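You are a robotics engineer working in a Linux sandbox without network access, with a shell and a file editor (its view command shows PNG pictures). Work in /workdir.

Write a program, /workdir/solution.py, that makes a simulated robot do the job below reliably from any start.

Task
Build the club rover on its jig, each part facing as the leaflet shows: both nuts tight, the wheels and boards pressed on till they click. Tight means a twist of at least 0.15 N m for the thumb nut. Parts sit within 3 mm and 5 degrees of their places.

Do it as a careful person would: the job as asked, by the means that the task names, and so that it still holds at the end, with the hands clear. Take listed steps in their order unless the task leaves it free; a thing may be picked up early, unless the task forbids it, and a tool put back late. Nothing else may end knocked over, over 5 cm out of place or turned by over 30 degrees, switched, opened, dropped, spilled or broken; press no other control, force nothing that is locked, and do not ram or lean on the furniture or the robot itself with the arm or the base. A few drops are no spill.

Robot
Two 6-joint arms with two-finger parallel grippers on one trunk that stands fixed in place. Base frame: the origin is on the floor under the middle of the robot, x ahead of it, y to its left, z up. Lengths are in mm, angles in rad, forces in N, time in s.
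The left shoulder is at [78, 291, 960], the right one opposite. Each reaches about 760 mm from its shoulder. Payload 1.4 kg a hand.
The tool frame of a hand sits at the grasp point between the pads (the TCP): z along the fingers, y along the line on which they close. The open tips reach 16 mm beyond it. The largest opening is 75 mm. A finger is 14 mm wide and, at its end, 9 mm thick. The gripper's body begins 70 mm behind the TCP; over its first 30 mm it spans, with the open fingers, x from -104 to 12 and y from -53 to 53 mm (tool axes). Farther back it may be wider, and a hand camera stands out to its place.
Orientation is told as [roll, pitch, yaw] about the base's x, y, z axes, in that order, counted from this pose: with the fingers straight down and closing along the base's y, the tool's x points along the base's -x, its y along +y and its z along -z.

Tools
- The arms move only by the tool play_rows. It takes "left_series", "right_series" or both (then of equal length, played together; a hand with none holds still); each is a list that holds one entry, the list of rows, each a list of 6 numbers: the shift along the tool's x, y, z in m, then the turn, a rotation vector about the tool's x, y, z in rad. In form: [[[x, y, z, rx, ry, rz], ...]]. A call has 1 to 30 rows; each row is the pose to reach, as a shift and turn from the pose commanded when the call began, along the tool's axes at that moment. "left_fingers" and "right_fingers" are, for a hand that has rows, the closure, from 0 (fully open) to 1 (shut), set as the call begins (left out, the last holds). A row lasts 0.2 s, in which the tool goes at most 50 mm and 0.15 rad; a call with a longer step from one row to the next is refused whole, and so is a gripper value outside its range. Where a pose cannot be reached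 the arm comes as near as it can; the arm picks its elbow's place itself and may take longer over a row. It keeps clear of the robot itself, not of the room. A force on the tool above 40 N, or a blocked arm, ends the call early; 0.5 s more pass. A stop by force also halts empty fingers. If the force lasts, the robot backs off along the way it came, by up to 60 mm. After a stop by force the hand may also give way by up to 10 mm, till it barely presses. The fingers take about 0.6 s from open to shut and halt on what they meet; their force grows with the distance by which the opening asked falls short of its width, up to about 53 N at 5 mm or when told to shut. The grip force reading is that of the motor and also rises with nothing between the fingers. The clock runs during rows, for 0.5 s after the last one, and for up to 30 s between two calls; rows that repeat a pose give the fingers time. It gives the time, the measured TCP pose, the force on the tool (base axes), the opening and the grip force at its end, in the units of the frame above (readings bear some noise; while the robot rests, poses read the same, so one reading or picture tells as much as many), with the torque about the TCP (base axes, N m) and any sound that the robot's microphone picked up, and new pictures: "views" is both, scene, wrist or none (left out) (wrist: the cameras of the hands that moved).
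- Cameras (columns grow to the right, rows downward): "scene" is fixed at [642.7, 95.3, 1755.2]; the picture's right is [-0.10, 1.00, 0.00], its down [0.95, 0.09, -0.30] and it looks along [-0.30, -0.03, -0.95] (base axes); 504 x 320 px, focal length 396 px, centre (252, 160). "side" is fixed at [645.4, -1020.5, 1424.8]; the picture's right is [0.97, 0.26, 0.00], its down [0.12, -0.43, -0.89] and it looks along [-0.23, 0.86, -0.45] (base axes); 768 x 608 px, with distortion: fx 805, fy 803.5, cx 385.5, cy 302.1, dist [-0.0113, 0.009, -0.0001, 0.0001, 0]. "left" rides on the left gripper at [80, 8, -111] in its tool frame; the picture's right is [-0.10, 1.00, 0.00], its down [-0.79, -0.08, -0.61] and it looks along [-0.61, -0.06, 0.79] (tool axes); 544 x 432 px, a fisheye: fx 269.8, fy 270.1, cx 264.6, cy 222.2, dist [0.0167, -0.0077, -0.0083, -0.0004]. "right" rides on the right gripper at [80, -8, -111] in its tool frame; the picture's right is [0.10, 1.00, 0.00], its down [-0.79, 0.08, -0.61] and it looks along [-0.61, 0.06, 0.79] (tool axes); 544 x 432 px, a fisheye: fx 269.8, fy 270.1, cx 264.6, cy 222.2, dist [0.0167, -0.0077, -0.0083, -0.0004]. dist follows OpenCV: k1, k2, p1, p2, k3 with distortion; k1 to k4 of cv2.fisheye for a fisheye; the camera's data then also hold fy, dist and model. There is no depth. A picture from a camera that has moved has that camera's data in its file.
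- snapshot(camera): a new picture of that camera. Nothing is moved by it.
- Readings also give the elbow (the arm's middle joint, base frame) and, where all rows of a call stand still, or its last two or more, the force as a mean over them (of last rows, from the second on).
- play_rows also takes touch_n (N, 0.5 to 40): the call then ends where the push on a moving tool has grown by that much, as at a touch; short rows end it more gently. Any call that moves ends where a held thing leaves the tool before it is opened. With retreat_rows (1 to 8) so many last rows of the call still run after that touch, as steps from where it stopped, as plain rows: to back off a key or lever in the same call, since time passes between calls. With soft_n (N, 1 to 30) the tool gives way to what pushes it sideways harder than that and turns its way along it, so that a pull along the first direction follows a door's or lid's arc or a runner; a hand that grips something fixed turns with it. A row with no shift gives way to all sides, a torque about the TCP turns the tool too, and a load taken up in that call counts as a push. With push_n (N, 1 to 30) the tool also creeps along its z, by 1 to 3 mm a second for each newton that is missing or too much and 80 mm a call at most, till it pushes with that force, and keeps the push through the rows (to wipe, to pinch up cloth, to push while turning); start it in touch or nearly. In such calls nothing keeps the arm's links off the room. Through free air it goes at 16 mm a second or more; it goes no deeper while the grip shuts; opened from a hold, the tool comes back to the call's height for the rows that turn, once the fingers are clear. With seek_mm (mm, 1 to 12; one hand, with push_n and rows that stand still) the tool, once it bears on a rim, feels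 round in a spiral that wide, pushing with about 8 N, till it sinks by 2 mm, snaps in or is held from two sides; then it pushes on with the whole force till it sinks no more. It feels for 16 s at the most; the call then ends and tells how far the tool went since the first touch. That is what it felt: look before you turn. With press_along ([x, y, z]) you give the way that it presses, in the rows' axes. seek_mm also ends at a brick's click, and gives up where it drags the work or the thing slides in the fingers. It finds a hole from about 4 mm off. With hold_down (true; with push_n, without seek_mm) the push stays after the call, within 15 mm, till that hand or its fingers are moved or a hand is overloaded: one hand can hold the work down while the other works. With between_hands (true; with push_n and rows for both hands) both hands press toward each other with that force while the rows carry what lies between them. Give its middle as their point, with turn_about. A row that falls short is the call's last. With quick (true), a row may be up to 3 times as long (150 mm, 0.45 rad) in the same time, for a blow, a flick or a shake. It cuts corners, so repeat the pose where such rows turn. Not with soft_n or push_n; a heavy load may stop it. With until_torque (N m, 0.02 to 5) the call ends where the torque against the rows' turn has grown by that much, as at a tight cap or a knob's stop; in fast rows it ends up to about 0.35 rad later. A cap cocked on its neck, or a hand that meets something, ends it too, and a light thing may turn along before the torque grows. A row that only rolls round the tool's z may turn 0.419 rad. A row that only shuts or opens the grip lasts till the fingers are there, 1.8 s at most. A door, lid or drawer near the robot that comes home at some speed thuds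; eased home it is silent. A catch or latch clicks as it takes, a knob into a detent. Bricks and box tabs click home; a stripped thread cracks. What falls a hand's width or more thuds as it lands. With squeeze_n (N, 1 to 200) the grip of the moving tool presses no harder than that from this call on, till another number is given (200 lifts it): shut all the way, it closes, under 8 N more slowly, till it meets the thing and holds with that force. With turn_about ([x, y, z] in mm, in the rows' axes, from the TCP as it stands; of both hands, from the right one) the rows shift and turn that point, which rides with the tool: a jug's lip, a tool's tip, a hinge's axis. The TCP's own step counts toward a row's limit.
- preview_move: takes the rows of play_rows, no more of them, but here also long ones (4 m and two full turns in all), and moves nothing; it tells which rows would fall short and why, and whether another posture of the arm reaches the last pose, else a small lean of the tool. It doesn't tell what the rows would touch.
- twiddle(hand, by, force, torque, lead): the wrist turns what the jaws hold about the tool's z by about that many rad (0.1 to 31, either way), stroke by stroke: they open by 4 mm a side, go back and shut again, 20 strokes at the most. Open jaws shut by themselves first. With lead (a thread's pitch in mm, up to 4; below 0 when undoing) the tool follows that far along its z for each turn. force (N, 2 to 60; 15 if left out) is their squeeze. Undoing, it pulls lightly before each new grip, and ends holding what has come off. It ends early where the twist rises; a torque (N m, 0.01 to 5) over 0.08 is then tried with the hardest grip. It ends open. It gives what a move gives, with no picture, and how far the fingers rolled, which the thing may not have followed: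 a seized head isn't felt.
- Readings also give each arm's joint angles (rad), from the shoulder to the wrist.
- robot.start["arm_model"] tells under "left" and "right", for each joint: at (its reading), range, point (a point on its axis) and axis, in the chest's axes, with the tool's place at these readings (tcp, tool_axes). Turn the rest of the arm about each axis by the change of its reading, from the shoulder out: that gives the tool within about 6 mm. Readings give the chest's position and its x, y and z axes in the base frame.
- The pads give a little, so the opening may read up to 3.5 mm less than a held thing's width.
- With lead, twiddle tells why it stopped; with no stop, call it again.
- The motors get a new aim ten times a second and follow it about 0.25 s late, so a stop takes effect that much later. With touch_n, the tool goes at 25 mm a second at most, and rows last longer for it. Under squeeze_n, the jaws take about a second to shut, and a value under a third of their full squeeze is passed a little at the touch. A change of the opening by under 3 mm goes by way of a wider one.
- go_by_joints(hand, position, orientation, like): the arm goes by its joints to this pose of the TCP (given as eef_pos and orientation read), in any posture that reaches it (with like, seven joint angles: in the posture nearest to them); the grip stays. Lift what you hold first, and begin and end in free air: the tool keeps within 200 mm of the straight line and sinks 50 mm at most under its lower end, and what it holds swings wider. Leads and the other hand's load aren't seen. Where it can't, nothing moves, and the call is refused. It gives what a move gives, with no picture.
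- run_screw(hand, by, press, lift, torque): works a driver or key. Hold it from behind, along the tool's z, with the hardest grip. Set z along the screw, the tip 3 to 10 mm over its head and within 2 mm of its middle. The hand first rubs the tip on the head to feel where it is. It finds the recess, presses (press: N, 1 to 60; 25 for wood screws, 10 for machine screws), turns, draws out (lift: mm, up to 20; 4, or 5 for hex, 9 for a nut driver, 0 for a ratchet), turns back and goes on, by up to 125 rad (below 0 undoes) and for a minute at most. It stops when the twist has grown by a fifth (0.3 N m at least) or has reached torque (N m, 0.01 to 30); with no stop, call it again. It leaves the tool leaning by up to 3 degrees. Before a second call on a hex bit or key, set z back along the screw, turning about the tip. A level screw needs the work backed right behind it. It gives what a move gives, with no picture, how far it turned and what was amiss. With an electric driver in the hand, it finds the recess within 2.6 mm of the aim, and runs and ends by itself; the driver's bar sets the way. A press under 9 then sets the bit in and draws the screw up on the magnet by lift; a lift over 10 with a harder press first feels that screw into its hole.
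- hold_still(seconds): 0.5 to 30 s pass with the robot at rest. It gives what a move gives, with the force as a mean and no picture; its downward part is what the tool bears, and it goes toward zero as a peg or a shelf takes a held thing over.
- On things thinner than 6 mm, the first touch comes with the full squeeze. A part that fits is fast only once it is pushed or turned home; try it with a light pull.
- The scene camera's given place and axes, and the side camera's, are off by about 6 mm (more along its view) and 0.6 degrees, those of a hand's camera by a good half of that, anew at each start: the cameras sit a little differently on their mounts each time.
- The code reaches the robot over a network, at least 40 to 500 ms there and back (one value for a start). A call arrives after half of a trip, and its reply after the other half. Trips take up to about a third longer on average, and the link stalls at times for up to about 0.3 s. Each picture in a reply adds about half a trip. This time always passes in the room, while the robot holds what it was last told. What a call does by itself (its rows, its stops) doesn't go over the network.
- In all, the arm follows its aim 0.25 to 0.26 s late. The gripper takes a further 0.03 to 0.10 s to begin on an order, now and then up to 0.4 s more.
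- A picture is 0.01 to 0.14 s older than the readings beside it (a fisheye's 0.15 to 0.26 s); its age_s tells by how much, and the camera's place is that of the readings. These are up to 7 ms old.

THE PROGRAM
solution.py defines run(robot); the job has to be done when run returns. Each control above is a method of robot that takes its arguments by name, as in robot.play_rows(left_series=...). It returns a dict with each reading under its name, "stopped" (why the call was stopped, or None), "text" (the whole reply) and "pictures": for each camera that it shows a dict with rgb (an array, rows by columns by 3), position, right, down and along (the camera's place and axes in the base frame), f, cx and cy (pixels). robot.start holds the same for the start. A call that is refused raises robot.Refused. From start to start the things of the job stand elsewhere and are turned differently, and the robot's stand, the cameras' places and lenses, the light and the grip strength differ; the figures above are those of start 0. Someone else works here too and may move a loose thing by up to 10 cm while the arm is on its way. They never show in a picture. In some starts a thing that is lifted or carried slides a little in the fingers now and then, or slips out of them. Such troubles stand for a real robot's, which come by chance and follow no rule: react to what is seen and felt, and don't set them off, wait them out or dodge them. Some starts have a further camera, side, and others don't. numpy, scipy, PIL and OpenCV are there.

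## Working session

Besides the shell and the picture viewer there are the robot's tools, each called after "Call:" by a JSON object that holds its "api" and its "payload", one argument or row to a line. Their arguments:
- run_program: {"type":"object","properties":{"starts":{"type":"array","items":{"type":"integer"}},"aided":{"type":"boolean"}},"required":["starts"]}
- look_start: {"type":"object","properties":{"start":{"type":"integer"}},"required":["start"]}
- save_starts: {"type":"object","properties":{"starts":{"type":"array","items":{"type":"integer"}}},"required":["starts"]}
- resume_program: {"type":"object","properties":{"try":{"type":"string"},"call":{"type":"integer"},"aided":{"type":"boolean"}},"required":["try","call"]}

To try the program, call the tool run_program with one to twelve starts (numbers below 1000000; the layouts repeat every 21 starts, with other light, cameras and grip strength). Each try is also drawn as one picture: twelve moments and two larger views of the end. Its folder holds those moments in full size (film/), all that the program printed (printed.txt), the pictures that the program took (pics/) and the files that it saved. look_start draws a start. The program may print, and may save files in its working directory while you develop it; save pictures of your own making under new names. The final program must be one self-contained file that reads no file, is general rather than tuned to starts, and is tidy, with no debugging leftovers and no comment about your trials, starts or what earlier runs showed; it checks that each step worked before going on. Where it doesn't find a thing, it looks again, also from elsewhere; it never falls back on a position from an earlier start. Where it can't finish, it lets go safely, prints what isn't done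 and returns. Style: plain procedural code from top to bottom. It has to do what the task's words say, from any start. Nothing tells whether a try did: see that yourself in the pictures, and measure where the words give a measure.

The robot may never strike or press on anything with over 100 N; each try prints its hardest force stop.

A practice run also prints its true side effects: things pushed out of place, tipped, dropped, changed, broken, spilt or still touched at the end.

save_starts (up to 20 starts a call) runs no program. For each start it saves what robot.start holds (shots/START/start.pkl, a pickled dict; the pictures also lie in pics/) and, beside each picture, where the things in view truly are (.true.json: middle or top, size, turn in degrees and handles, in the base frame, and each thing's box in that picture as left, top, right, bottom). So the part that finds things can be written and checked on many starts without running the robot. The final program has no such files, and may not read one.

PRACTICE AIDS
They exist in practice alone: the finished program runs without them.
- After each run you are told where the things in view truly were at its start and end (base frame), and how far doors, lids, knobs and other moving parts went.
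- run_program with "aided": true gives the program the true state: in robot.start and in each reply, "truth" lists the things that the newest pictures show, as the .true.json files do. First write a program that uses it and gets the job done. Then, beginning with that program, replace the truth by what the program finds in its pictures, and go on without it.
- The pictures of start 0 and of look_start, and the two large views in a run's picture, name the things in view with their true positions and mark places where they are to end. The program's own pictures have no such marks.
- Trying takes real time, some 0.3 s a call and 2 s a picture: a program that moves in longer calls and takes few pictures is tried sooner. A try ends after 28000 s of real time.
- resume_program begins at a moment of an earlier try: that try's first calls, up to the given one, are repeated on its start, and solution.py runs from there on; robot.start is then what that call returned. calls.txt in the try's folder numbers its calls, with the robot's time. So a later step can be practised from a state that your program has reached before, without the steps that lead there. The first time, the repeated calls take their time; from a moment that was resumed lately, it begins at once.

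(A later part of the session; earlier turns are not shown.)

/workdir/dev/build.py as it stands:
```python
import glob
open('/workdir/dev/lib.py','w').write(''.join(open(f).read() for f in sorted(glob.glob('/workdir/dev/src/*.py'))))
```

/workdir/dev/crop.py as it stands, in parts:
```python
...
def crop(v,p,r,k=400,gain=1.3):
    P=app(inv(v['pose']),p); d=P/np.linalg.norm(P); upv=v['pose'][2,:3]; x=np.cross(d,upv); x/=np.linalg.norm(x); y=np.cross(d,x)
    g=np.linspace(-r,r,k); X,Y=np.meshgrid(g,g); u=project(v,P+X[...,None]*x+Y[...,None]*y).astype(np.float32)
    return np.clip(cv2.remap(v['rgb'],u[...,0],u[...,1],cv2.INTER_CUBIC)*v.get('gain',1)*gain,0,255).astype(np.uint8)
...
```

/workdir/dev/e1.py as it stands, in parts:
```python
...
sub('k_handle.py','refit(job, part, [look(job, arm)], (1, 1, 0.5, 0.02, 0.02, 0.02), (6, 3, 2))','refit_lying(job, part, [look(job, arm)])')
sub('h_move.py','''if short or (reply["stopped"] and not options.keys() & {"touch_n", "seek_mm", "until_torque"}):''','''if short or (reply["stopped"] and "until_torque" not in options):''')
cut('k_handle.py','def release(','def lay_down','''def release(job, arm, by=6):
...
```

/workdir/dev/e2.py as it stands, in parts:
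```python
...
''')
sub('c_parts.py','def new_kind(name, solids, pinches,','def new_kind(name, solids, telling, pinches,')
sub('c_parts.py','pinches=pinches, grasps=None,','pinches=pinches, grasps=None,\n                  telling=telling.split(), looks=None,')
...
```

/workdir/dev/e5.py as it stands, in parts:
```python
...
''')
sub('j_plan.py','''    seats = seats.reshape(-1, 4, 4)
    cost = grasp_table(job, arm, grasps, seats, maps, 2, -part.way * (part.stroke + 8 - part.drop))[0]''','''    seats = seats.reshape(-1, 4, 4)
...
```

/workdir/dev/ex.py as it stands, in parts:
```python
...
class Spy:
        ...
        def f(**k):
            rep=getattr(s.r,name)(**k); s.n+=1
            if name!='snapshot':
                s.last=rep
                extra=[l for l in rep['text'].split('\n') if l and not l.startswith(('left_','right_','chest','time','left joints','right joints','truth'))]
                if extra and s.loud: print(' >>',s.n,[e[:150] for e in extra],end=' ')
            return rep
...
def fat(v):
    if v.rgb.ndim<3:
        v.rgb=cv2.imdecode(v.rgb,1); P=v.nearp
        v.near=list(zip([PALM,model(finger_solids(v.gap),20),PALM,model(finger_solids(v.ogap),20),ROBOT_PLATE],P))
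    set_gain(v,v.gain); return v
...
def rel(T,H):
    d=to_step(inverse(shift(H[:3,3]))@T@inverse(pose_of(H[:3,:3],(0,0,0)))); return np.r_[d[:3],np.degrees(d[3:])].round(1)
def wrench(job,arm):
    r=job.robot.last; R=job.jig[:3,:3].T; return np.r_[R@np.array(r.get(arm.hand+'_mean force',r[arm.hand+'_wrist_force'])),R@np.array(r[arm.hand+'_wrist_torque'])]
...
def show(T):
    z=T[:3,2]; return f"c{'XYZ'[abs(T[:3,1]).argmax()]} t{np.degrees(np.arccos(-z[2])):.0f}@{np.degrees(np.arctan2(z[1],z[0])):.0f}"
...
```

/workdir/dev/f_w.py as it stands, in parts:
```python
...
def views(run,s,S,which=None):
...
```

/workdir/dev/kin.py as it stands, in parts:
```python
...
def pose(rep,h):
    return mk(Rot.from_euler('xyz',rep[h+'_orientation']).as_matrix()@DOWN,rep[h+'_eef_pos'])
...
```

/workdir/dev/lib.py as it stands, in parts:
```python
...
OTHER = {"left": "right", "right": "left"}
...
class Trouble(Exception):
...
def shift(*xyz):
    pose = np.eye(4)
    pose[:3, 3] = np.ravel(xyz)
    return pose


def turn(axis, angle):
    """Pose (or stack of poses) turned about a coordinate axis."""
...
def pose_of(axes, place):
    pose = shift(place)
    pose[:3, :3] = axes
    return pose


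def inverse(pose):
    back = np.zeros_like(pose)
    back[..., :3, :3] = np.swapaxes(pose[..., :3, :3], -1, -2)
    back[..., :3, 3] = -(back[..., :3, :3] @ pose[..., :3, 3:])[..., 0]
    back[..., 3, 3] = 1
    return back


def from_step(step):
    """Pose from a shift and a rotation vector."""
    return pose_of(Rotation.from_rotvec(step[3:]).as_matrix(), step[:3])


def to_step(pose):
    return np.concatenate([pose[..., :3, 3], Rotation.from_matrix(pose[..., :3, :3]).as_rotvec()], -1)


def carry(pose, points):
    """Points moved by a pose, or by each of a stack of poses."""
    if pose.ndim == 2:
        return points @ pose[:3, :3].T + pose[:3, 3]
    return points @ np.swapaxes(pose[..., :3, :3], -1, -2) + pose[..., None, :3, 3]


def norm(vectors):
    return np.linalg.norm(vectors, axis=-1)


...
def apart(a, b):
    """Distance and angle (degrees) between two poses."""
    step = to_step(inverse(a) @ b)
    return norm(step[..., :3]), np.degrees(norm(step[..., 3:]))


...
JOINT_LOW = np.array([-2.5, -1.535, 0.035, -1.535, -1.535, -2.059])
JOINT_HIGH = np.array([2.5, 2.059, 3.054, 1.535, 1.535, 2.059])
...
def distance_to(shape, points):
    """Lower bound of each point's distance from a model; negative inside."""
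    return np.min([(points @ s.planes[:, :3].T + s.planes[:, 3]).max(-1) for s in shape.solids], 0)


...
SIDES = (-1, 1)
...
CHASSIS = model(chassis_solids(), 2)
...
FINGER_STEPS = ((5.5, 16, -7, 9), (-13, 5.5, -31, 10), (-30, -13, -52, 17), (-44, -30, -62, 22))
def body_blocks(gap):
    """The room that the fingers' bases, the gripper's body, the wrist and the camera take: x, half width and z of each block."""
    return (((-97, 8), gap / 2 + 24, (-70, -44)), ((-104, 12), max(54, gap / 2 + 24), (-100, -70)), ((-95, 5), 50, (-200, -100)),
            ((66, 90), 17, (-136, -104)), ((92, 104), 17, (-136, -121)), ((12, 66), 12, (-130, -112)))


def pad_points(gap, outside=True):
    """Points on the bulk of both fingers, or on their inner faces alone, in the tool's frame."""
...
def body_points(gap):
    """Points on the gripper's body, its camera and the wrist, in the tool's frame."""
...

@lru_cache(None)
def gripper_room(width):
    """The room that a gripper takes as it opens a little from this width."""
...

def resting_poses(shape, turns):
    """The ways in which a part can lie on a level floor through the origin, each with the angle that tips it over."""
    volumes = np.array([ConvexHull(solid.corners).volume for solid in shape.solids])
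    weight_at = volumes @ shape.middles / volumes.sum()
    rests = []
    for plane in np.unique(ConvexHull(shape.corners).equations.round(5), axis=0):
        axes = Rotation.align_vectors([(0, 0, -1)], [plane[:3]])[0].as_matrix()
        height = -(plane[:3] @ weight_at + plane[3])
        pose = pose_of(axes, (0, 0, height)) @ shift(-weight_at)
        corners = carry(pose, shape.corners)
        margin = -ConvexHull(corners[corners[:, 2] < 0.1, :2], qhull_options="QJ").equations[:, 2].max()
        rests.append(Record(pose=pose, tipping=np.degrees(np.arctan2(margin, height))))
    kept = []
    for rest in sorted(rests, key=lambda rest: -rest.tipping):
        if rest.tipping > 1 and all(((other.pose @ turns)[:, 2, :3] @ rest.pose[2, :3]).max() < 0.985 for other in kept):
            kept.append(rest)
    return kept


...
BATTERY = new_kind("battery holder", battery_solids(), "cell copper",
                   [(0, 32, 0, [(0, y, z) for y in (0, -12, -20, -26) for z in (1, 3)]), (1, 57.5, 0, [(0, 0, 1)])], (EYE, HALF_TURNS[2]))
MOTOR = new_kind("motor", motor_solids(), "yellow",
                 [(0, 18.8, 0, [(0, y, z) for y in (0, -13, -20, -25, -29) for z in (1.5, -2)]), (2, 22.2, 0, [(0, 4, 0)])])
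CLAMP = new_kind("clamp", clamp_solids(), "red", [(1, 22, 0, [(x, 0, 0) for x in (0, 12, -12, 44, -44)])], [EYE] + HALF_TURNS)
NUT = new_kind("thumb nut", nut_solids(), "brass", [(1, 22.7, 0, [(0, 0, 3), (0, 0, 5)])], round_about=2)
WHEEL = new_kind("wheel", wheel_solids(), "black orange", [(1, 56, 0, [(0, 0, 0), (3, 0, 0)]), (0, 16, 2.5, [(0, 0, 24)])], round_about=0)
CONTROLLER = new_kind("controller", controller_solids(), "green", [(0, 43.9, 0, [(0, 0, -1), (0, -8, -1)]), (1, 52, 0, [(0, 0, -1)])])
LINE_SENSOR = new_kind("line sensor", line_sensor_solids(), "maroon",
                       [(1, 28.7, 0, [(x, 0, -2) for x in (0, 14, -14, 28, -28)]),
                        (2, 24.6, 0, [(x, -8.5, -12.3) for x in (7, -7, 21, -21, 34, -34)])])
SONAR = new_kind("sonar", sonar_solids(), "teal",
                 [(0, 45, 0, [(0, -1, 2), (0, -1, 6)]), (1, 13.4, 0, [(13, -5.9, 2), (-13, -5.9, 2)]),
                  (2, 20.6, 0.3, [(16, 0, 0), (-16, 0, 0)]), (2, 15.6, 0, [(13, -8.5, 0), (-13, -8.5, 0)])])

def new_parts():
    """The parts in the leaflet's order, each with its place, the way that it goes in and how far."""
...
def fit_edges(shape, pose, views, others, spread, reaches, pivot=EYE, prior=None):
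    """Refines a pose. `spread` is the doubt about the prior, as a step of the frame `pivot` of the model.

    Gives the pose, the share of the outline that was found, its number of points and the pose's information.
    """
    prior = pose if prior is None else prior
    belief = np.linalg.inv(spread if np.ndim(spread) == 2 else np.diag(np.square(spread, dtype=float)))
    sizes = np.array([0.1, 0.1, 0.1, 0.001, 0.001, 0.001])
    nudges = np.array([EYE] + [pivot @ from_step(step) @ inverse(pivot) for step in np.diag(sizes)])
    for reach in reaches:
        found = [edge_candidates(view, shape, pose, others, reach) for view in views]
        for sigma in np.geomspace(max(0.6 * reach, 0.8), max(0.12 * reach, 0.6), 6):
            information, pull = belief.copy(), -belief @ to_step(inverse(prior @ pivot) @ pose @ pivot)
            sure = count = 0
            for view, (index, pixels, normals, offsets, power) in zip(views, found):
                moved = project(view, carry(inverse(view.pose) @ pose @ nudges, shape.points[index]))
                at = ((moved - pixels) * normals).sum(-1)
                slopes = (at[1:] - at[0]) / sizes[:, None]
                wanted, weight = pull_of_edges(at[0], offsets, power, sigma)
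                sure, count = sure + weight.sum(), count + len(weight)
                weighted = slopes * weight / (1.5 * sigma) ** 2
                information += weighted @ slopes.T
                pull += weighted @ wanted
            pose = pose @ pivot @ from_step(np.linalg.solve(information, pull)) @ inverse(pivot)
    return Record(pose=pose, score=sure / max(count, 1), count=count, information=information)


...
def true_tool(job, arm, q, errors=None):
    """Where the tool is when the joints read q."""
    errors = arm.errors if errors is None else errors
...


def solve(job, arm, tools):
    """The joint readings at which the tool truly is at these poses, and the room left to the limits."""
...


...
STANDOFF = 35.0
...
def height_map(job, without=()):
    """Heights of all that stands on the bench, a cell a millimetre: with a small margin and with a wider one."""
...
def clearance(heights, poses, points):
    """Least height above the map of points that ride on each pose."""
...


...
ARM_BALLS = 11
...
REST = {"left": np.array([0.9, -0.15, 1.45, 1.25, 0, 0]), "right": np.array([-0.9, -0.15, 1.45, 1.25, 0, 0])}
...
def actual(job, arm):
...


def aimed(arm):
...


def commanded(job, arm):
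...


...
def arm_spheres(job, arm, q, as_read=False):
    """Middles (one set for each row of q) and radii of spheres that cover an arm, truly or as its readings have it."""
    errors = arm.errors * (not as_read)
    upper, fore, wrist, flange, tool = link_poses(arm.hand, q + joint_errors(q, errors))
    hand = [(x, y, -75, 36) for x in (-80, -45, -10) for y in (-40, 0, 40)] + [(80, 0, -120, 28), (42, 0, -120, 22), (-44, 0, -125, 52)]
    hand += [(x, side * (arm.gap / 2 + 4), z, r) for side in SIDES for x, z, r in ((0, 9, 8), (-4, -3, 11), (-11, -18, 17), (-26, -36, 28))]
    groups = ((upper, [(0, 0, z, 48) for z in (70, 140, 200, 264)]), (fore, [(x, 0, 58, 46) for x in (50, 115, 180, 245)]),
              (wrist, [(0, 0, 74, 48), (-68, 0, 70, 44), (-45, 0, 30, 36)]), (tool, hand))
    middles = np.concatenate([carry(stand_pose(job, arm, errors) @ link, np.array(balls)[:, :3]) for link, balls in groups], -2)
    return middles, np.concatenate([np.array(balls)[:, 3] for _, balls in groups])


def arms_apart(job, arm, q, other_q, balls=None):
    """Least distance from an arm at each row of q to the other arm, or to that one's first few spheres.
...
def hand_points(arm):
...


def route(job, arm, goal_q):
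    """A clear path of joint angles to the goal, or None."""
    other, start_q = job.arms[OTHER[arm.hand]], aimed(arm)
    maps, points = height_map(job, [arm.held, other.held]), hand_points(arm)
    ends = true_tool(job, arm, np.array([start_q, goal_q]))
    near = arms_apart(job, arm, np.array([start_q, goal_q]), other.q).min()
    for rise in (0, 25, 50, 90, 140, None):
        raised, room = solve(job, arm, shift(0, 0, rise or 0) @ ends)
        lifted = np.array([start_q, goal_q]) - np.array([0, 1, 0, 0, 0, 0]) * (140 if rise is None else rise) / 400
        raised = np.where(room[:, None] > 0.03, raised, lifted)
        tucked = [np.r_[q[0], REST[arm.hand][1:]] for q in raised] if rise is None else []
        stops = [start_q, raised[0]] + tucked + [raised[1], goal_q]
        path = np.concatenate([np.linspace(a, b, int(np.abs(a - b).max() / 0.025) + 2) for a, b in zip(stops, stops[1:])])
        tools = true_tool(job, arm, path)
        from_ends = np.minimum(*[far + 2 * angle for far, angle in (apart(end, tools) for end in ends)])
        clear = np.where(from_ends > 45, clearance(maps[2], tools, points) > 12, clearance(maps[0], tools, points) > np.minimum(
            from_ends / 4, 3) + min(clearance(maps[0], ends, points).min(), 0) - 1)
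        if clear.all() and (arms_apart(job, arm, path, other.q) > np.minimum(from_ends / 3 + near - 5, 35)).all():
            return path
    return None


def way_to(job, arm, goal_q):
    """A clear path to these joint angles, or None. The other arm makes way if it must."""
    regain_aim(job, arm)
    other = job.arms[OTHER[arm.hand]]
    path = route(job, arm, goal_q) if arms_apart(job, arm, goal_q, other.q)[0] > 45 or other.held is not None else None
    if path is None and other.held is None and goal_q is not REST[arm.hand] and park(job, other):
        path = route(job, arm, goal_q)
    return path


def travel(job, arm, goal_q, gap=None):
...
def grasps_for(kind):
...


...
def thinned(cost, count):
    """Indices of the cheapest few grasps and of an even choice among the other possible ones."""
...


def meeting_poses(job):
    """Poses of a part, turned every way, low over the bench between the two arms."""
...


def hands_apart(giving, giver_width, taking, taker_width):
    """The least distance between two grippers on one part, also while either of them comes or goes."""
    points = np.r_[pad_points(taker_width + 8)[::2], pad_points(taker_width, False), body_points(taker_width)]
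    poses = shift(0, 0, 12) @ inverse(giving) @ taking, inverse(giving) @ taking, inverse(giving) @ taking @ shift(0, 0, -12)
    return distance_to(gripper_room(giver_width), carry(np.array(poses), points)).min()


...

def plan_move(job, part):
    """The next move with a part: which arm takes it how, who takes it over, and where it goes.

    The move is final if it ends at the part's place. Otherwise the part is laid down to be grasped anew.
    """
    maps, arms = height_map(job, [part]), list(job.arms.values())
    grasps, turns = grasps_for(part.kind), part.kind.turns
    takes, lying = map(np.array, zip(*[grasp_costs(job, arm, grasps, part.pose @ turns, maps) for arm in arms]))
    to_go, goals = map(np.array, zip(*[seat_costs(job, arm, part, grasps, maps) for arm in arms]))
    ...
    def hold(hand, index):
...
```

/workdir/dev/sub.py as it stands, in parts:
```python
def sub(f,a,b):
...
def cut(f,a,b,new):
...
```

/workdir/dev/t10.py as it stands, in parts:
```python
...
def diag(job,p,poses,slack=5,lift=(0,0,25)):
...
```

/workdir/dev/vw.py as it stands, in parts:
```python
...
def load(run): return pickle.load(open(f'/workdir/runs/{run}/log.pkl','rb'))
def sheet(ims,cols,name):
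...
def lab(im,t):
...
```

```bash
cd /workdir/runs; head -c 1500 035_start2/printed.txt; echo; echo ======; head -c 6000 035_start12/printed.txt
```

```text
CKPT 0 30 t 50.4
## controller right 43.9 cX t15@107 cX t15@90 1.4 t 50.4
 refit 0.6 [0.62 2.62] [-0.3 -0.1 -0.3 -0.   0.   0.1] close [ 0.4 -0.9  0.6] gap 43.0 43.9
 grip 0.61 192 [ 0.7  0.1 -0.   0.3  0.4  0.1]
 watch 370 0.2 [ 0.9  0.  -0.5] grip 0.5 405 [-1.1 -0.6 -0.9  0.6 -0.1  0.1]
  hover [ 0.3 -0.1  5.4 -0.1 -0.1 -0.2] >> 45 ['heard: snap']   [ 0.6 -0.7  0.1]  True
 END 0.62 [0.2 0.2 0.7] chassis [-0.1 -0.4  0. ] ['snap']
CKPT 9 50 t 106.5
## line sensor right 28.7 cY t20@-136 cY t20@180 2.3 t 106.5
 refit 0.68 [0.68 2.8 ] [-0.2  0.1 -0.2  0.  -0.  -0.1] close [ 0.4  0.  -0.3] gap 28.1 28.7
 grip 0.63 133 [-0.1  0.2 -0.4 -0.1 -1.4 -0. ]
 watch 260 0.0 [ 0.8 -0.5 -0.3] grip 0.56 374 [-0.7 -0.9  1.2 -0.9 -0.7 -0.1]
  hover [-0.5 -0.1  7.7  0.1 -0.2 -0.2]  [-0.5 -0.5  3.4]  [-0.2 -0.2  3.5]  [0.6 0.2 3.8]  [-1.9  0.3 -0.9]  True
 >> 67 ['heard: snap']   push 2 [-0.2  0.6 -2.3 -0.2  0.1 -0.2] [ 0.9 -1.3  3.4] ['snap']
 END 0.57 [0.7 0.4 1.1] chassis [ 0.2 -0.4 -0. ] ['snap']
CKPT 10 72 t 138.8
## sonar right 15.6 cX t11@56 cX t56@100 9.9 t 138.8
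 refit 0.55 [0.56 1.1 ] [ 0.   0.  -0.2  0.  -0.  -0.2] close [-0.2 -0.   0.7] gap 21.5 15.6
the sonar is not between the fingers; trying again
 closely sonar [406.  34. 747.] [0.52 1.53 3.17]
## sonar right 15.6 cX t12@54 cX t56@100 10.1 t 164.4
 refit 0.53 [0.58 1.03] [ 0.1 -0.  -0.1 -0.  -0.   0. ] close [-0.1 -1.  -0.7] gap 14.3 15.6
## over to 45.0 cY t50@-7 cX t10@90
 grip 0.42 174 [-5.3  1.6  7.2 -1.  -0.  -2.5]
 offered 0
======
CKPT 0 30 t 60.9
## controller right 52.0 cX t30@59 cY t30@180 2.0 t 60.9
 refit 0.52 [0.51 1.42] [-0.1 -0.2  0.  -3.9 -2.  -1.9]a pose is out of the right arm's reach; trying again
 closely controller [263. 133. 762.] [0.46 1.01 3.59]
## controller right 52.0 cX t33@52 cY t35@180 2.8 t 103.5
 refit 0.5 [0.57 1.17] [-0.  -0.   0.1 -0.2 -0.2 -0.1] close [-1.8 -1.  -2.6] gap 50.7 52.0
 grip 0.56 216 [-1.4  0.2  1.1  0.5 -1.   0.5]
 watch 310 0.0 [ 0.7  0.4 -0.5] grip 0.53 447 [-0.4 -1.2  1.1 -0.1  0.4 -0.1]
  hover [-0.6  0.3  6.2  0.1  0.   0.1] >> 56 ['heard: snap']   [ 0.5 -0.1 -1.2]  True
 END 0.15 [4.9 2.9 5.4] chassis [-0.1  0.   0. ] ['snap']
 closely controller [  0. -24. 793.] [0.54 3.16 2.74]
## controller right 52.0 cY t13@-172 cY t15@180 1.4 t 157.9
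 refit 0.42 [0.28 2.74] [-0.   0.1 -0.2  0.3  0.5  0.1] close [ 0.7  0.1 -0. ] gap 50.7 52.0
 grip 0.54 226 [ 0.1  0.1  0.7  0.5 -0.1  0.4]
 watch 370 0.0 [ 0.8  0.3 -0.5] grip 0.48 459 [-0.6 -0.9  0.8  0.1 -0.2 -0.1]
  hover [-0.4 13.1 10.1  2.7  0.3 -0.4]  [-0.6 12.9  9.1]  [-0.6 12.8  9.1]  [-0.3 12.3 10.8]  [-0.6 12.  10.4]  [-0.3 11.9 10.4]  [-0.3 12.2 10.1]  [-0.7 12.1 10.4]  [-0.1 12.5 10.7]  [-0.7 12.3  9.6]  [-1.  12.1  9.9]  [-0.7 12.  10.7]  [-0.3 12.1  9.7]  [-1.  12.1  9.5]  False
the controller has slipped out; trying again
 closely controller [ -0.  -6. 760.] [0.08 0.41 1.23]
 find controller [-48. 220. 784.] [ 0.09 -0.1   0.  ]
 find controller [-160.  240.  784.] [ 0.24 -0.19  0.  ]
 find controller [-216.    0.  760.] [0.23 0.02 0.38]
 closely controller [-48. 220. 784.] [ 0.09 -0.11  0.  ]
 closely controller [-160.  240.  784.] [0.08 0.18 1.26]
 closely controller [-216.    0.  760.] [0.05 0.   0.01]
 find controller [ 76. -40. 760.] [0.12 0.94 1.2 ]
 find controller [252.  20. 776.] [0.09 0.86 1.02]
 find controller [120. -36. 760.] [0.1  0.66 1.08]
 closely controller [ 76. -40. 760.] [0.07 0.4  1.41]
 closely controller [252.  20. 776.] [0.09 1.17 1.25]
 closely controller [262.  21. 787.] [0.05 0.77 1.01]
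 >> 172 ['heard: pop']  closely controller [120. -36. 760.] [ 0.05 -0.53  0.  ]
 find controller [324.  88. 760.] [ 0.08 -0.41  0.  ]
 find controller [380. 232. 760.] [ 0.08 -0.55  0.  ]
 find controller [316. 132. 760.] [ 0.06 -0.3   0.  ]
 closely controller [324.  88. 760.] [ 0.04 -0.28  0.  ]
 closely controller [380. 232. 760.] [ 0.07 -0.42  0.  ]
 closely controller [316. 132. 760.] [ 0.07 -0.49  0.  ]
the controller is nowhere to be seen; trying again
 >> 211 ['heard: thud']  closely controller [ -0.  -6. 760.] [0.02 2.13 1.3 ]
 find controller [336. 204. 750.] [0.32 0.86 1.09]
 find controller [296. 184. 750.] [0.31 0.84 1.09]
 find controller [-68. 204. 784.] [ 0.11 -0.08  0.  ]
 closely controller [336. 204. 750.] [0.38 1.18 2.46]
 closely controller [317. 191. 751.] [0.51 1.46 3.98]
 closely controller [317. 191. 751.] [0.51 1.26 3.44]
## controller right 43.9 cX t40@78 cY t40@180 7.0 t 530.2
 refit 0.48 [0.61 0.88] [-0.7 -0.9  0.7 -0.   0.  -0.4] close [-0.5 -2.3 -4.9] gap 43.0 43.9
 grip 0.55 158 [-1.1  0.2  0.8  0.5 -0.  -0.3]
GAVE UP the controller could not be built in
CKPT 9 255 t 568.2
 closely line sensor [ 338. -148.  764.] [0.6  2.34 2.96]
## line sensor right 28.7 cY t5@34 cY t5@180 0.9 t 575.2
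 refit 0.61 [0.72 2.2 ] [ 0.1 -0.2  0.1  0.2 -0.   0. ] close [-0.2  0.6  1.1] gap 27.5 28.7
 grip 0.55 105 [-0.9  0.3 -1.3  0.4 -0.5  0. ]
 watch 310 0.2 [ 0.7  0.4 -0.5] grip 0.51 304 [-0.8  0.5  0.4 -0.1 -1.3 -2.4]
  hover [-0.6 -3.8 16.8 -0.3  0.   0. ]  [ -7.4  -0.1 -15.5]  True
  push 2 [ -7.7  -0.3 -16.   -0.3   0.5   0.4] [ 0.6 -5.5  6.8] []
  push 3.5 [ -7.9  -0.2 -16.   -0.4   0.4   0.5] [-3.8  1.9  7.2] []
  push 5.5 [ -8.1  -0.5 -16.7  -0.5   0.3   0.5] [-2.8  1.  10. ] []
  push 8 [ -8.1  -0.7 -17.1  -0.6   0.3   0.6] [-0.2 -4.4 11. ] []
  push 11 [ -8.1  -1.1 -18.2  -0.3  -0.    0.7] [ 0.7 -1.9 15.2] []
 grip 0.53 213 [ 0.6  1.1 -0.3 -0.5  1.1 -0.3]
 grip 0.51 222 [-0.5  0.4  0.7  0.2  0.1 -0.3]
  hover [ 1.9  6.1  7.7  1.2 -0.  -0.4]  [3.  1.9 0. ]  True
  push 2 [ 4.3  2.4 -4.3  0.4 -0.4 -0.2] [-0.6 -0.1  1.4] []
  push 3.5 [ 4.7  1.  -7.8  0.  -0.4 -0.2] [-0.4  0.8  1.3] []
  push 5.5 [  5.4  -2.1 -12.8  -0.4  -0.4  -0.1] [-1.5  1.   0.9] []
  push 8 [  5.8  -4.1 -15.9  -0.7  -0.3   0.2] [-1.3  0.6  2.5] []
  push 11 [  6.4  -5.3 -16.9  -0.8  -0.3   0.6] [ 2.7 -7.2  5.9] []
 grip 0.54 222 [ 0.1 -0.3 -0.2  0.3 -0.1  0.3]
 grip 0.53 282 [-0.1 -0.1 -0.1  0.1 -0.6  0.3]
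  hover [ 1.6  1.   6.8  0.1 -0.1 -0. ]  [-0.5 -1.5  3.6]  [0.4 0.3 1.7]  [ 3.1 -3.9 -1.4]  True
  push 2 [ 3.  -6.7 -5.4 -0.8 -0.7  0.2] [-0.3  3.5  0.7] []
  push 3.5 [ 5.1 -9.8 -8.7 -1.2 -1.   0.2] [0.6 0.7 0.5] []
  push 5.5 [  4.9 -10.6  -9.8  -0.9  -0.8   0.3] [-0.7  1.1  3.2] []
  push 8 [  6.4 -11.7 -10.6  -0.9  -1.1   0.1] [ 4.7 -4.7  3.7] []
  push 11 [  6.1 -11.8 -11.1  -0.6  -1.2   0.3] [ 1.8 -4.4  5.7] []
 grip 0.58 225 [ 0.6 -0.7 -0.5  0.   0.8  0.6]
 grip 0.53 269 [-0.7  0.7  0.9 -0.3 -0.4 -0.6]
  hover [ 0.3 -0.2  7.8 -0.2 -0.1  0.1]  [ 0.1 -0.4  1.7]  [-0.6  0.7  0.7]  True
  push 2 [ 1.  -1.5 -3.3  0.1 -0.2 -0.2] [-0.5  1.5  0.6] []
  push 3.5 [ 3.5 -5.8 -8.7 -1.  -0.7 -0.2] [ 2.  -3.  -0.2] []
  push 5.5 [  3.9  -9.6 -14.   -1.1  -0.3  -0.1] [-5.5  7.8 -1. ] []
  push 8 [  5.7 -11.4 -16.1  -1.4  -0.2  -0.1] [ 2.1 -5.5  2. ] []
  push 11 [  5.  -11.6 -16.4  -0.8  -0.2   0.3] [-1.8  2.1  4.4] []
 grip 0.63 155 [ 0.3 -0.1 -0.4  0.1 -0.1  0.1]
 grip 0.74 1 [-0.6 -0.5  9.9 -0.  12.4 -0. ]
  hover [ 1.2  0.3 10.2 -0.2 -0.8 -0.3]  [ 2.7 -2.6  4.5]  [ 1.5 -0.9  4.8]  [2.5 1.6 4.9]  [-2.7  0.8  5.2]  [ 7. -6. -0.]  True
  push 2 [ 9.  -9.7 -3.1 -1.1 -1.3  0.2] [ 1.2 -2.4 -0.3] []
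  push 3.5 [ 12.1 -14.5  -6.8  -1.7  -1.5   0.2] [-1.7  2.9 -1.7] []
  push 5.5 [ 15.1 -17.9  -8.1  -1.8  -1.8   0.2] [-3.8  6.2 -1.7] []
  push 8 [ 15.7 -19.   -8.8  -1.5  -1.7   0.4] [-0.4 -1.8  3.1] []
  push 11 [ 16.1 -19.1  -9.4  -1.4  -1.8   0.3] [-2.1  1.8  5.6] []
 grip 0.0 0 [26.1 -0.5  2.6 -0.  -0.  -0. ]
a pose is out of
```

View /workdir/runs/035_start12/film.png

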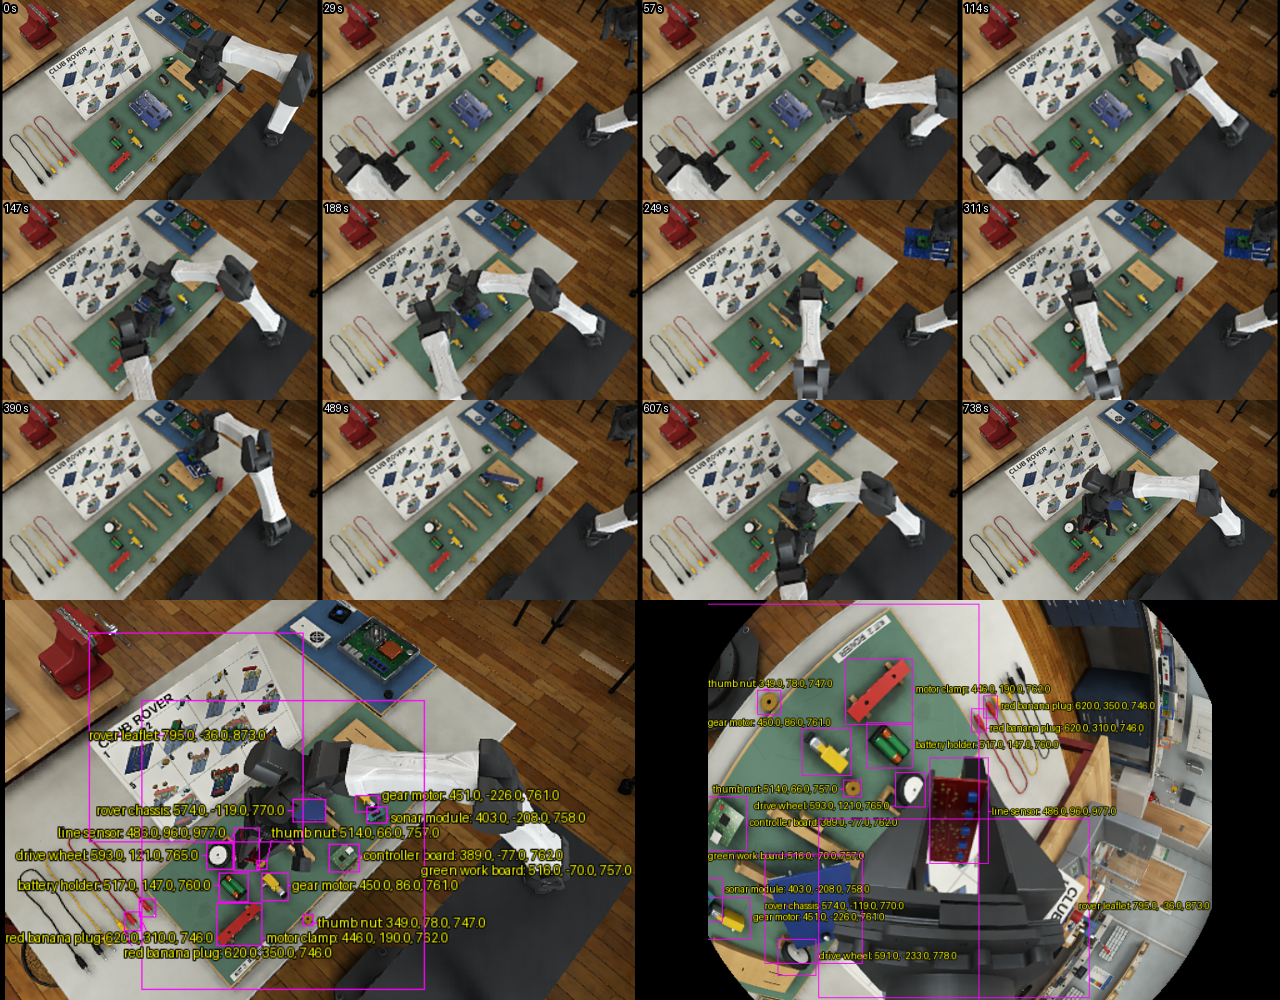

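```bash
cd /workdir/dev; export OMP_NUM_THREADS=1 OPENBLAS_NUM_THREADS=1; cat vw.py | head -30; cat > t14.py <<'EOF'
from ex import *
run=sys.argv[1]; a,b=int(sys.argv[2]),int(sys.argv[3]); k=int(sys.argv[4]); r=float(sys.argv[5]); P=new_parts(); ims=[]
at=eval(sys.argv[6]) if len(sys.argv)>6 else None
for v in pickle.load(open(f'/workdir/runs/{run}/views.pkl','rb')):
    if a<=v.call<=b:
        fat(v); T=v.parts[k][1]
        c=at if at is not None else carry(T,P[k].kind.middle)
        sc=[(P[k].kind.shape,T)] if T is not None else []
        ims.append(lab(crop(v,c,r,380,sc+[(CHASSIS,v.chassis)]),f'{v.call} {v.hand} {v.score:.2f}'))
sheet(ims[:12],4 if len(ims)>6 else 3,'a')
EOF
python3 t14.py 035_start12 49 66 8 75 "(0,-20,785)"; sed -n 50,70p ../runs/035_start12/calls.txt | cut -c1-200
```

```text
import pickle, numpy as np, cv2, sys
from PIL import Image
def load(run): return pickle.load(open(f'/workdir/runs/{run}/log.pkl','rb'))
def sheet(ims,cols,name):
    h=max(i.shape[0] for i in ims); w=max(i.shape[1] for i in ims)
    rows=(len(ims)+cols-1)//cols; S=np.zeros((rows*h,cols*w,3),np.uint8)
    for k,i in enumerate(ims): S[k//cols*h:k//cols*h+i.shape[0],k%cols*w:k%cols*w+i.shape[1]]=i
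    Image.fromarray(S).save(f'/workdir/v/{name}.png')
def lab(im,t):
    im=np.ascontiguousarray(im); cv2.putText(im,str(t),(3,16),0,0.55,(0,0,0),3); cv2.putText(im,str(t),(3,16),0,0.55,(255,255,0),1); return im
def up(im,k): return cv2.resize(im,None,fx=k,fy=k,interpolation=cv2.INTER_CUBIC)
def pic(r): return r['pictures'][r['hand']] if r.get('hand') in r['pictures'] else list(r['pictures'].values())[0]
if __name__=='__main__':
    L=load(sys.argv[1]); idx=eval(sys.argv[2]); k=float(sys.argv[3]); cols=int(sys.argv[4])
    sl=eval('np.s_['+sys.argv[5]+']') if len(sys.argv)>5 else np.s_[:,:]
    sheet([lab(up(pic(L[i])['rgb'][sl][::-1,::-1].copy(),k),i) for i in idx if L[i]['pictures']],cols,'a')
50 131.6 s play_rows
51 131.9 s snapshot
52 134.4 s play_rows
53 135.9 s play_rows
54 137.3 s play_rows
55 138.8 s play_rows
56 141.1 s play_rows
57 142.5 s play_rows
58 144.2 s play_rows
59 146.0 s play_rows
60 146.4 s snapshot
61 147.1 s snapshot
62 152.3 s play_rows
63 154.0 s play_rows
64 154.4 s snapshot
65 157.9 s play_rows
66 158.2 s snapshot
67 161.8 s play_rows
68 162.1 s snapshot
69 164.3 s play_rows
70 166.1 s play_rows
```

View /workdir/v/a.png

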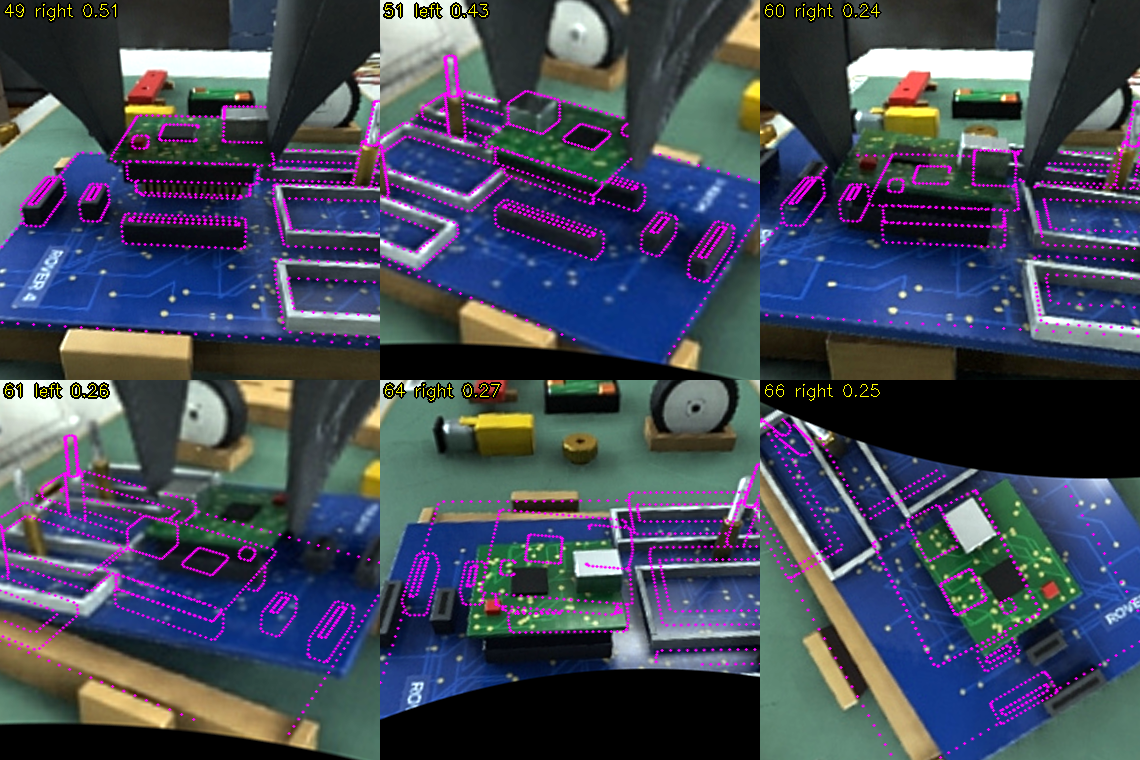

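```bash
cd /workdir/dev; export OMP_NUM_THREADS=1 OPENBLAS_NUM_THREADS=1; cat >> ex.py <<'EOF'
TRACE=[]
_play=lib.play
def play_(job,arm,path,gap=None,**o):
    import inspect
    try: return _play(job,arm,path,gap,**o)
    finally:
        TRACE.append(Record(n=job.robot.n,t=job.robot.last['time_s'],hand=arm.hand,who='<'.join(f.function for f in inspect.stack(0)[1:4]),actual=actual(job,arm),cmd=commanded(job,arm),
            free=true_tool(job,arm,aimed(arm)-arm.lead),gap=arm.gap,w=wrench(job,arm),rows=len(path),q=arm.q,aim=aimed(arm)))
lib.play=play=play_
_save=save
def save():
    _save(); pickle.dump(TRACE,open('trace.pkl','wb'))
EOF
cat > tr.py <<'EOF'
from ex import *
T=pickle.load(open(f'/workdir/runs/{sys.argv[1]}/trace.pkl','rb')); a,b=int(sys.argv[2]),int(sys.argv[3]); ref=None
for e in T:
    if a<=e.n<=b:
        if ref is None or ref.hand!=e.hand or apart(ref.actual,e.actual)[0]>90: ref=e; print('ref',e.hand,e.actual[:3,3].round(1),show(e.actual))
        print(e.n,f'{e.t:.0f}',e.who[:34].ljust(34),'at',rel(e.actual,ref.actual),'free',(e.free-e.actual)[:3,3].round(1),'cmd',(e.cmd-e.actual)[:3,3].round(1),'g',e.gap,'F',e.w[:3].round(0))
EOF
cat > e_tmp.py <<'EOF'
from sub import *
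sub('d_track.py','return Record(pose=pose, score','return Record(pose=from_step(to_step(pose)), score')
cut('h_move.py','def route(job','def way_to','''def route(job, arm, goal_q):
    """A clear path of joint angles to the goal, or None. Where no plain way is clear, it first leads out of each end's narrows."""
    other, ends_q = job.arms[OTHER[arm.hand]], np.array([aimed(arm), goal_q])
    maps, points, ends = height_map(job, [arm.held, other.held]), hand_points(arm), true_tool(job, arm, ends_q)
    near, low = arms_apart(job, arm, ends_q, other.q), np.minimum(clearance(maps[0], ends, points), 0)

    def is_clear(path):
        tools = true_tool(job, arm, path)
        away = np.array([far + 2 * angle for far, angle in (apart(end, tools) for end in ends)])
        clear = np.where(away.min(0) > 45, clearance(maps[2], tools, points) > 12,
                         clearance(maps[0], tools, points) > np.minimum(away.min(0) / 4, 3) + low[away.argmin(0)] - 1)
        return clear & (arms_apart(job, arm, path, other.q) > np.minimum((away / 5 + near[:, None] - 4).min(0), 35))
    random, exits = np.random.default_rng(0), [[q] for q in ends_q]
    for _ in range(5):
        outer = np.array([steps[-1] for steps in exits])
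        for rise in (0, 25, 50, 90, 140, None):
            raised, room = solve(job, arm, shift(0, 0, rise or 0) @ true_tool(job, arm, outer))
            raised = np.where(room[:, None] > 0.03, raised, outer - np.eye(6)[1] * (140 if rise is None else rise) / 400)
            tucked = [np.r_[q[0], REST[arm.hand][1:]] for q in raised] if rise is None else []
            stops = exits[0] + [raised[0]] + tucked + [raised[1]] + exits[1][::-1]
            path = np.concatenate([np.linspace(a, b, int(np.abs(a - b).max() / 0.025) + 2) for a, b in zip(stops, stops[1:])])
            if is_clear(path).all():
                return path
        for steps in exits:
            tried = np.clip(steps[-1] + random.normal(0, 0.11, (80, 6)), JOINT_LOW + (0.05, 0.05, 0.35, 0.05, 0.05, 0.05), JOINT_HIGH - 0.05)
            room = np.minimum(clearance(maps[2], true_tool(job, arm, tried), points), arms_apart(job, arm, tried, other.q))
            room = np.minimum(room, 70) - 30 * norm(tried - steps[-1])
            steps += next(([q] for q in tried[np.argsort(-room)[:25]] if is_clear(np.linspace(steps[-1], q, 12)).all()), [])
    return None


''')
sub('h_move.py','''    groups = ((upper''','''    hand += [(*carry(arm.grip, arm.held.kind.middle), arm.held.kind.radius)] if arm.held is not None else []
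    groups = ((upper''')
cut('c_parts.py','@lru_cache(None)\ndef gripper_room','def resting_poses','''def distance_to_gripper(points, gap):
    """Lower bound of each point's distance from a gripper whose fingers open a little from this gap."""
    blocks = [(x, (0, y), z) for x, y, z in body_blocks(gap + 8)]
    blocks += [((back, 7), (gap / 2, gap / 2 + thick + 4), (start, end)) for start, end, back, thick in FINGER_STEPS]
    x, y, z = points[..., 0], np.abs(points[..., 1]), points[..., 2]
    return np.min([np.max([np.abs(at - np.mean(span)) - np.ptp(span) / 2 for at, span in zip((x, y, z), block)], 0) for block in blocks], 0)


def grasps_of(shape, pinches):
    """Tool poses in a part's frame, their widths and costs. A pinch is an axis, a width, a cost and spots to hold."""
    poses, widths, costs = [], [], []
    for axis, width, cost, spots in pinches:
        skin = np.r_[pad_points(width + 4.2, False), pad_points(width + 11, False)]
        for rank, spot in enumerate(spots):
            for way in SIDES:
                start = pose_of(np.roll(np.diag([1.0, way, way]), axis - 1, 0), spot)
                for depth in (4, 8, 12):
                    tools = start @ turn(1, np.radians(np.arange(0, 360, 5))) @ shift(0, 0, -depth)
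                    tools = tools[distance_to(shape, carry(tools, skin)).min(1) > 1.8]
                    tools = tools[distance_to(shape, carry(tools, body_points(width)[::3])).min(1) > 6]
                    poses += list(tools)
                    widths += [width] * len(tools)
                    costs += [cost + 0.5 * rank / len(spots) + (depth / 12) ** 2 * 0.5] * len(tools)
    return Record(poses=np.array(poses), widths=np.array(widths), costs=np.array(costs))


''')
sub('c_parts.py','(2, 15.6, 0, [(13, -8.5, 0), (-13, -8.5, 0)])','(2, 15.6, 0.3, [(13, -9, 0), (-13, -9, 0), (13, -11, 0), (-13, -11, 0)])')
sub('c_parts.py','(2, 20.6, 0.3, [(16, 0, 0), (-16, 0, 0)])','(2, 20.6, 0, [(17, -1, 0), (-17, -1, 0)])')
sub('c_parts.py','(1, 13.4, 0, [(13, -5.9, 2), (-13, -5.9, 2)])','(1, 14, 0, [(14, -5.6, 2), (-14, -5.6, 2)])')
cut('j_plan.py','def hands_apart','def plan_move','''def hands_apart(giving, width, takings, widths):
    """The least distance between a gripper on a part and another one at each of these grasps, also while that one comes."""
    space = np.zeros(len(takings))
    for other in np.unique(widths):
        points = np.r_[pad_points(other + 10)[::2], pad_points(other, False)[:40], body_points(other + 10)[::2]]
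        poses = inverse(giving) @ takings[widths == other]
        poses = np.float32([poses, shift(0, 0, 14) @ poses, poses @ shift(0, 0, -14)])
        space[widths == other] = distance_to_gripper(carry(poses, np.float32(points)), width).min((0, 2))
    return space


def plan_hand_over(job, grasps, takes, to_go, maps):
    """The cheapest way to pass a part from one hand to the other, or None."""
    arms, meetings, best = list(job.arms.values()), meeting_poses(job), None
    for giver, taker in ((0, 1), (1, 0)):
        sets = np.unique(thinned(takes[giver], 60)), np.unique(thinned(to_go[taker], 50))
        if not (len(sets[0]) and len(sets[1])):
            continue
        tools, rooms = [meetings[:, None] @ grasps.poses[chosen] for chosen in sets], []
        for hand, poses in zip((giver, taker), tools):
            room = np.minimum(solve(job, arms[hand], poses)[1], solve(job, arms[hand], poses @ shift(0, 0, -STANDOFF - 20))[1])
            rooms.append(np.where(poses[..., 2, 2] < 0.1, room, 0))
        common = np.float32(rooms[0] > 0.18).T @ np.float32(rooms[1] > 0.18)
        facing = grasps.poses[sets[0], :3, 2] @ grasps.poses[sets[1], :3, 2].T
        space = np.array([hands_apart(grasps.poses[giving], grasps.widths[giving], grasps.poses[sets[1]], grasps.widths[sets[1]]) for giving in sets[0]])
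        cost = takes[giver, sets[0], None] + to_go[taker, sets[1]] + 2 * facing + np.maximum(9 - space, 0) / 2 + 2 / np.sqrt(common + 0.1)
        cost = np.where((common > 0) & (space > 2), cost + 4, np.inf)
        for pair in np.argsort(cost, None)[:300]:
            first, second = np.unravel_index(pair, cost.shape)
            if cost[first, second] >= (best.cost if best else np.inf):
                break
            room = np.minimum(rooms[0][:, first], rooms[1][:, second])
            for index in np.argsort(-room)[:min(6, int(common[first, second]))]:
                both = np.array([tools[0][index, first], tools[1][index, second]])
                q = [solve(job, arms[hand], tool)[0] for hand, tool in zip((giver, taker), both)]
                if clearance(maps[2], both, body_points(40)).min() > 20 and arms_apart(job, arms[giver], *q, ARM_BALLS)[0] > 20:
                    best = Record(cost=cost[first, second], giver=giver, giving=sets[0][first], taker=taker, taking=sets[1][second], pose=meetings[index])
                    best.note = space[first, second], common[first, second], room[index]  #dbg
                    break
    print("   pass", best and np.round(best.note, 2))  #dbg
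    return best


''')
EOF
python3 e_tmp.py && python3 build.py && python3 -c "
from lib import *
for k in (BATTERY,MOTOR,CLAMP,NUT,WHEEL,CONTROLLER,LINE_SENSOR,SONAR):
    g=grasps_for(k); print(k.name,{float(w):int((g.widths==w).sum()) for w in np.unique(g.widths)})
"; timeout 500 python3 t9.py [10] 105 106 107 108 110 111 112 113 114 117 118 119
```

```text
battery holder {32.0: 3214, 57.5: 432}
motor {18.8: 3010, 22.2: 432}
clamp {22.0: 1780}
thumb nut {22.7: 864}
wheel {16.0: 370, 56.0: 864}
controller {43.9: 864, 52.0: 432}
line sensor {28.7: 1790}
sonar {15.6: 118, 20.6: 240, 45.0: 864}
   pass None
0 no grasp leads from where the sonar lies to its place [333. -67. 762.] [0.03 1.   0.03] 2s
   pass None
1 no grasp leads from where the sonar lies to its place [352. 102. 760.] [0.07 1.   0.05] 2s
   pass [ 2.52 10.    0.67]
2 sonar 10.0 R16 cX t10@66>cX t56@100 OVER L45 cY t50@-7>cX t10@90 3s
   pass None
3 no grasp leads from where the sonar lies to its place [248. 180. 741.] [-0.02 -0.94 -0.33] 0s
   pass None
5 no grasp leads from where the sonar lies to its place [335. -28. 761.] [0.01 1.   0.05] 4s
   pass None
6 no grasp leads from where the sonar lies to its place [103.  72. 761.] [-0.03  1.   -0.01] 3s
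   pass None
7 no grasp leads from where the sonar lies to its place [190. 102. 761.] [ 0.01  1.   -0.02] 3s
   pass None
8 no grasp leads from where the sonar lies to its place [121. 169. 750.] [0.03 1.   0.07] 0s
   pass None
9 no grasp leads from where the sonar lies to its place [ 73. 135. 761.] [ 0.  1. -0.] 0s
   pass None
12 no grasp leads from where the sonar lies to its place [ 139. -118.  762.] [0.03 1.   0.07] 5s
   pass None
13 no grasp leads from where the sonar lies to its place [ 12. 138. 761.] [ 0.02  1.   -0.01] 0s
```

```bash
cd /workdir/dev; export OMP_NUM_THREADS=1 OPENBLAS_NUM_THREADS=1; cat > t15.py <<'EOF'
from ex import *
P=new_parts(); ims=[]
for v in pickle.load(open(f'/workdir/runs/035_start2/views.pkl','rb')):
    T=v.parts[10][1]
    if v.call>72 and T is not None and norm(T[:3,3]-v.pose[:3,3])<190:
        fat(v); ims.append(lab(crop(v,carry(T,SONAR.middle),36,300,[(SONAR.shape,T)],only=[]),f'{v.call} {v.hand} {v.score:.2f}'))
print(len(ims)); sheet(ims[:20],5,'a')
EOF
python3 t15.py
```

```text
21
```

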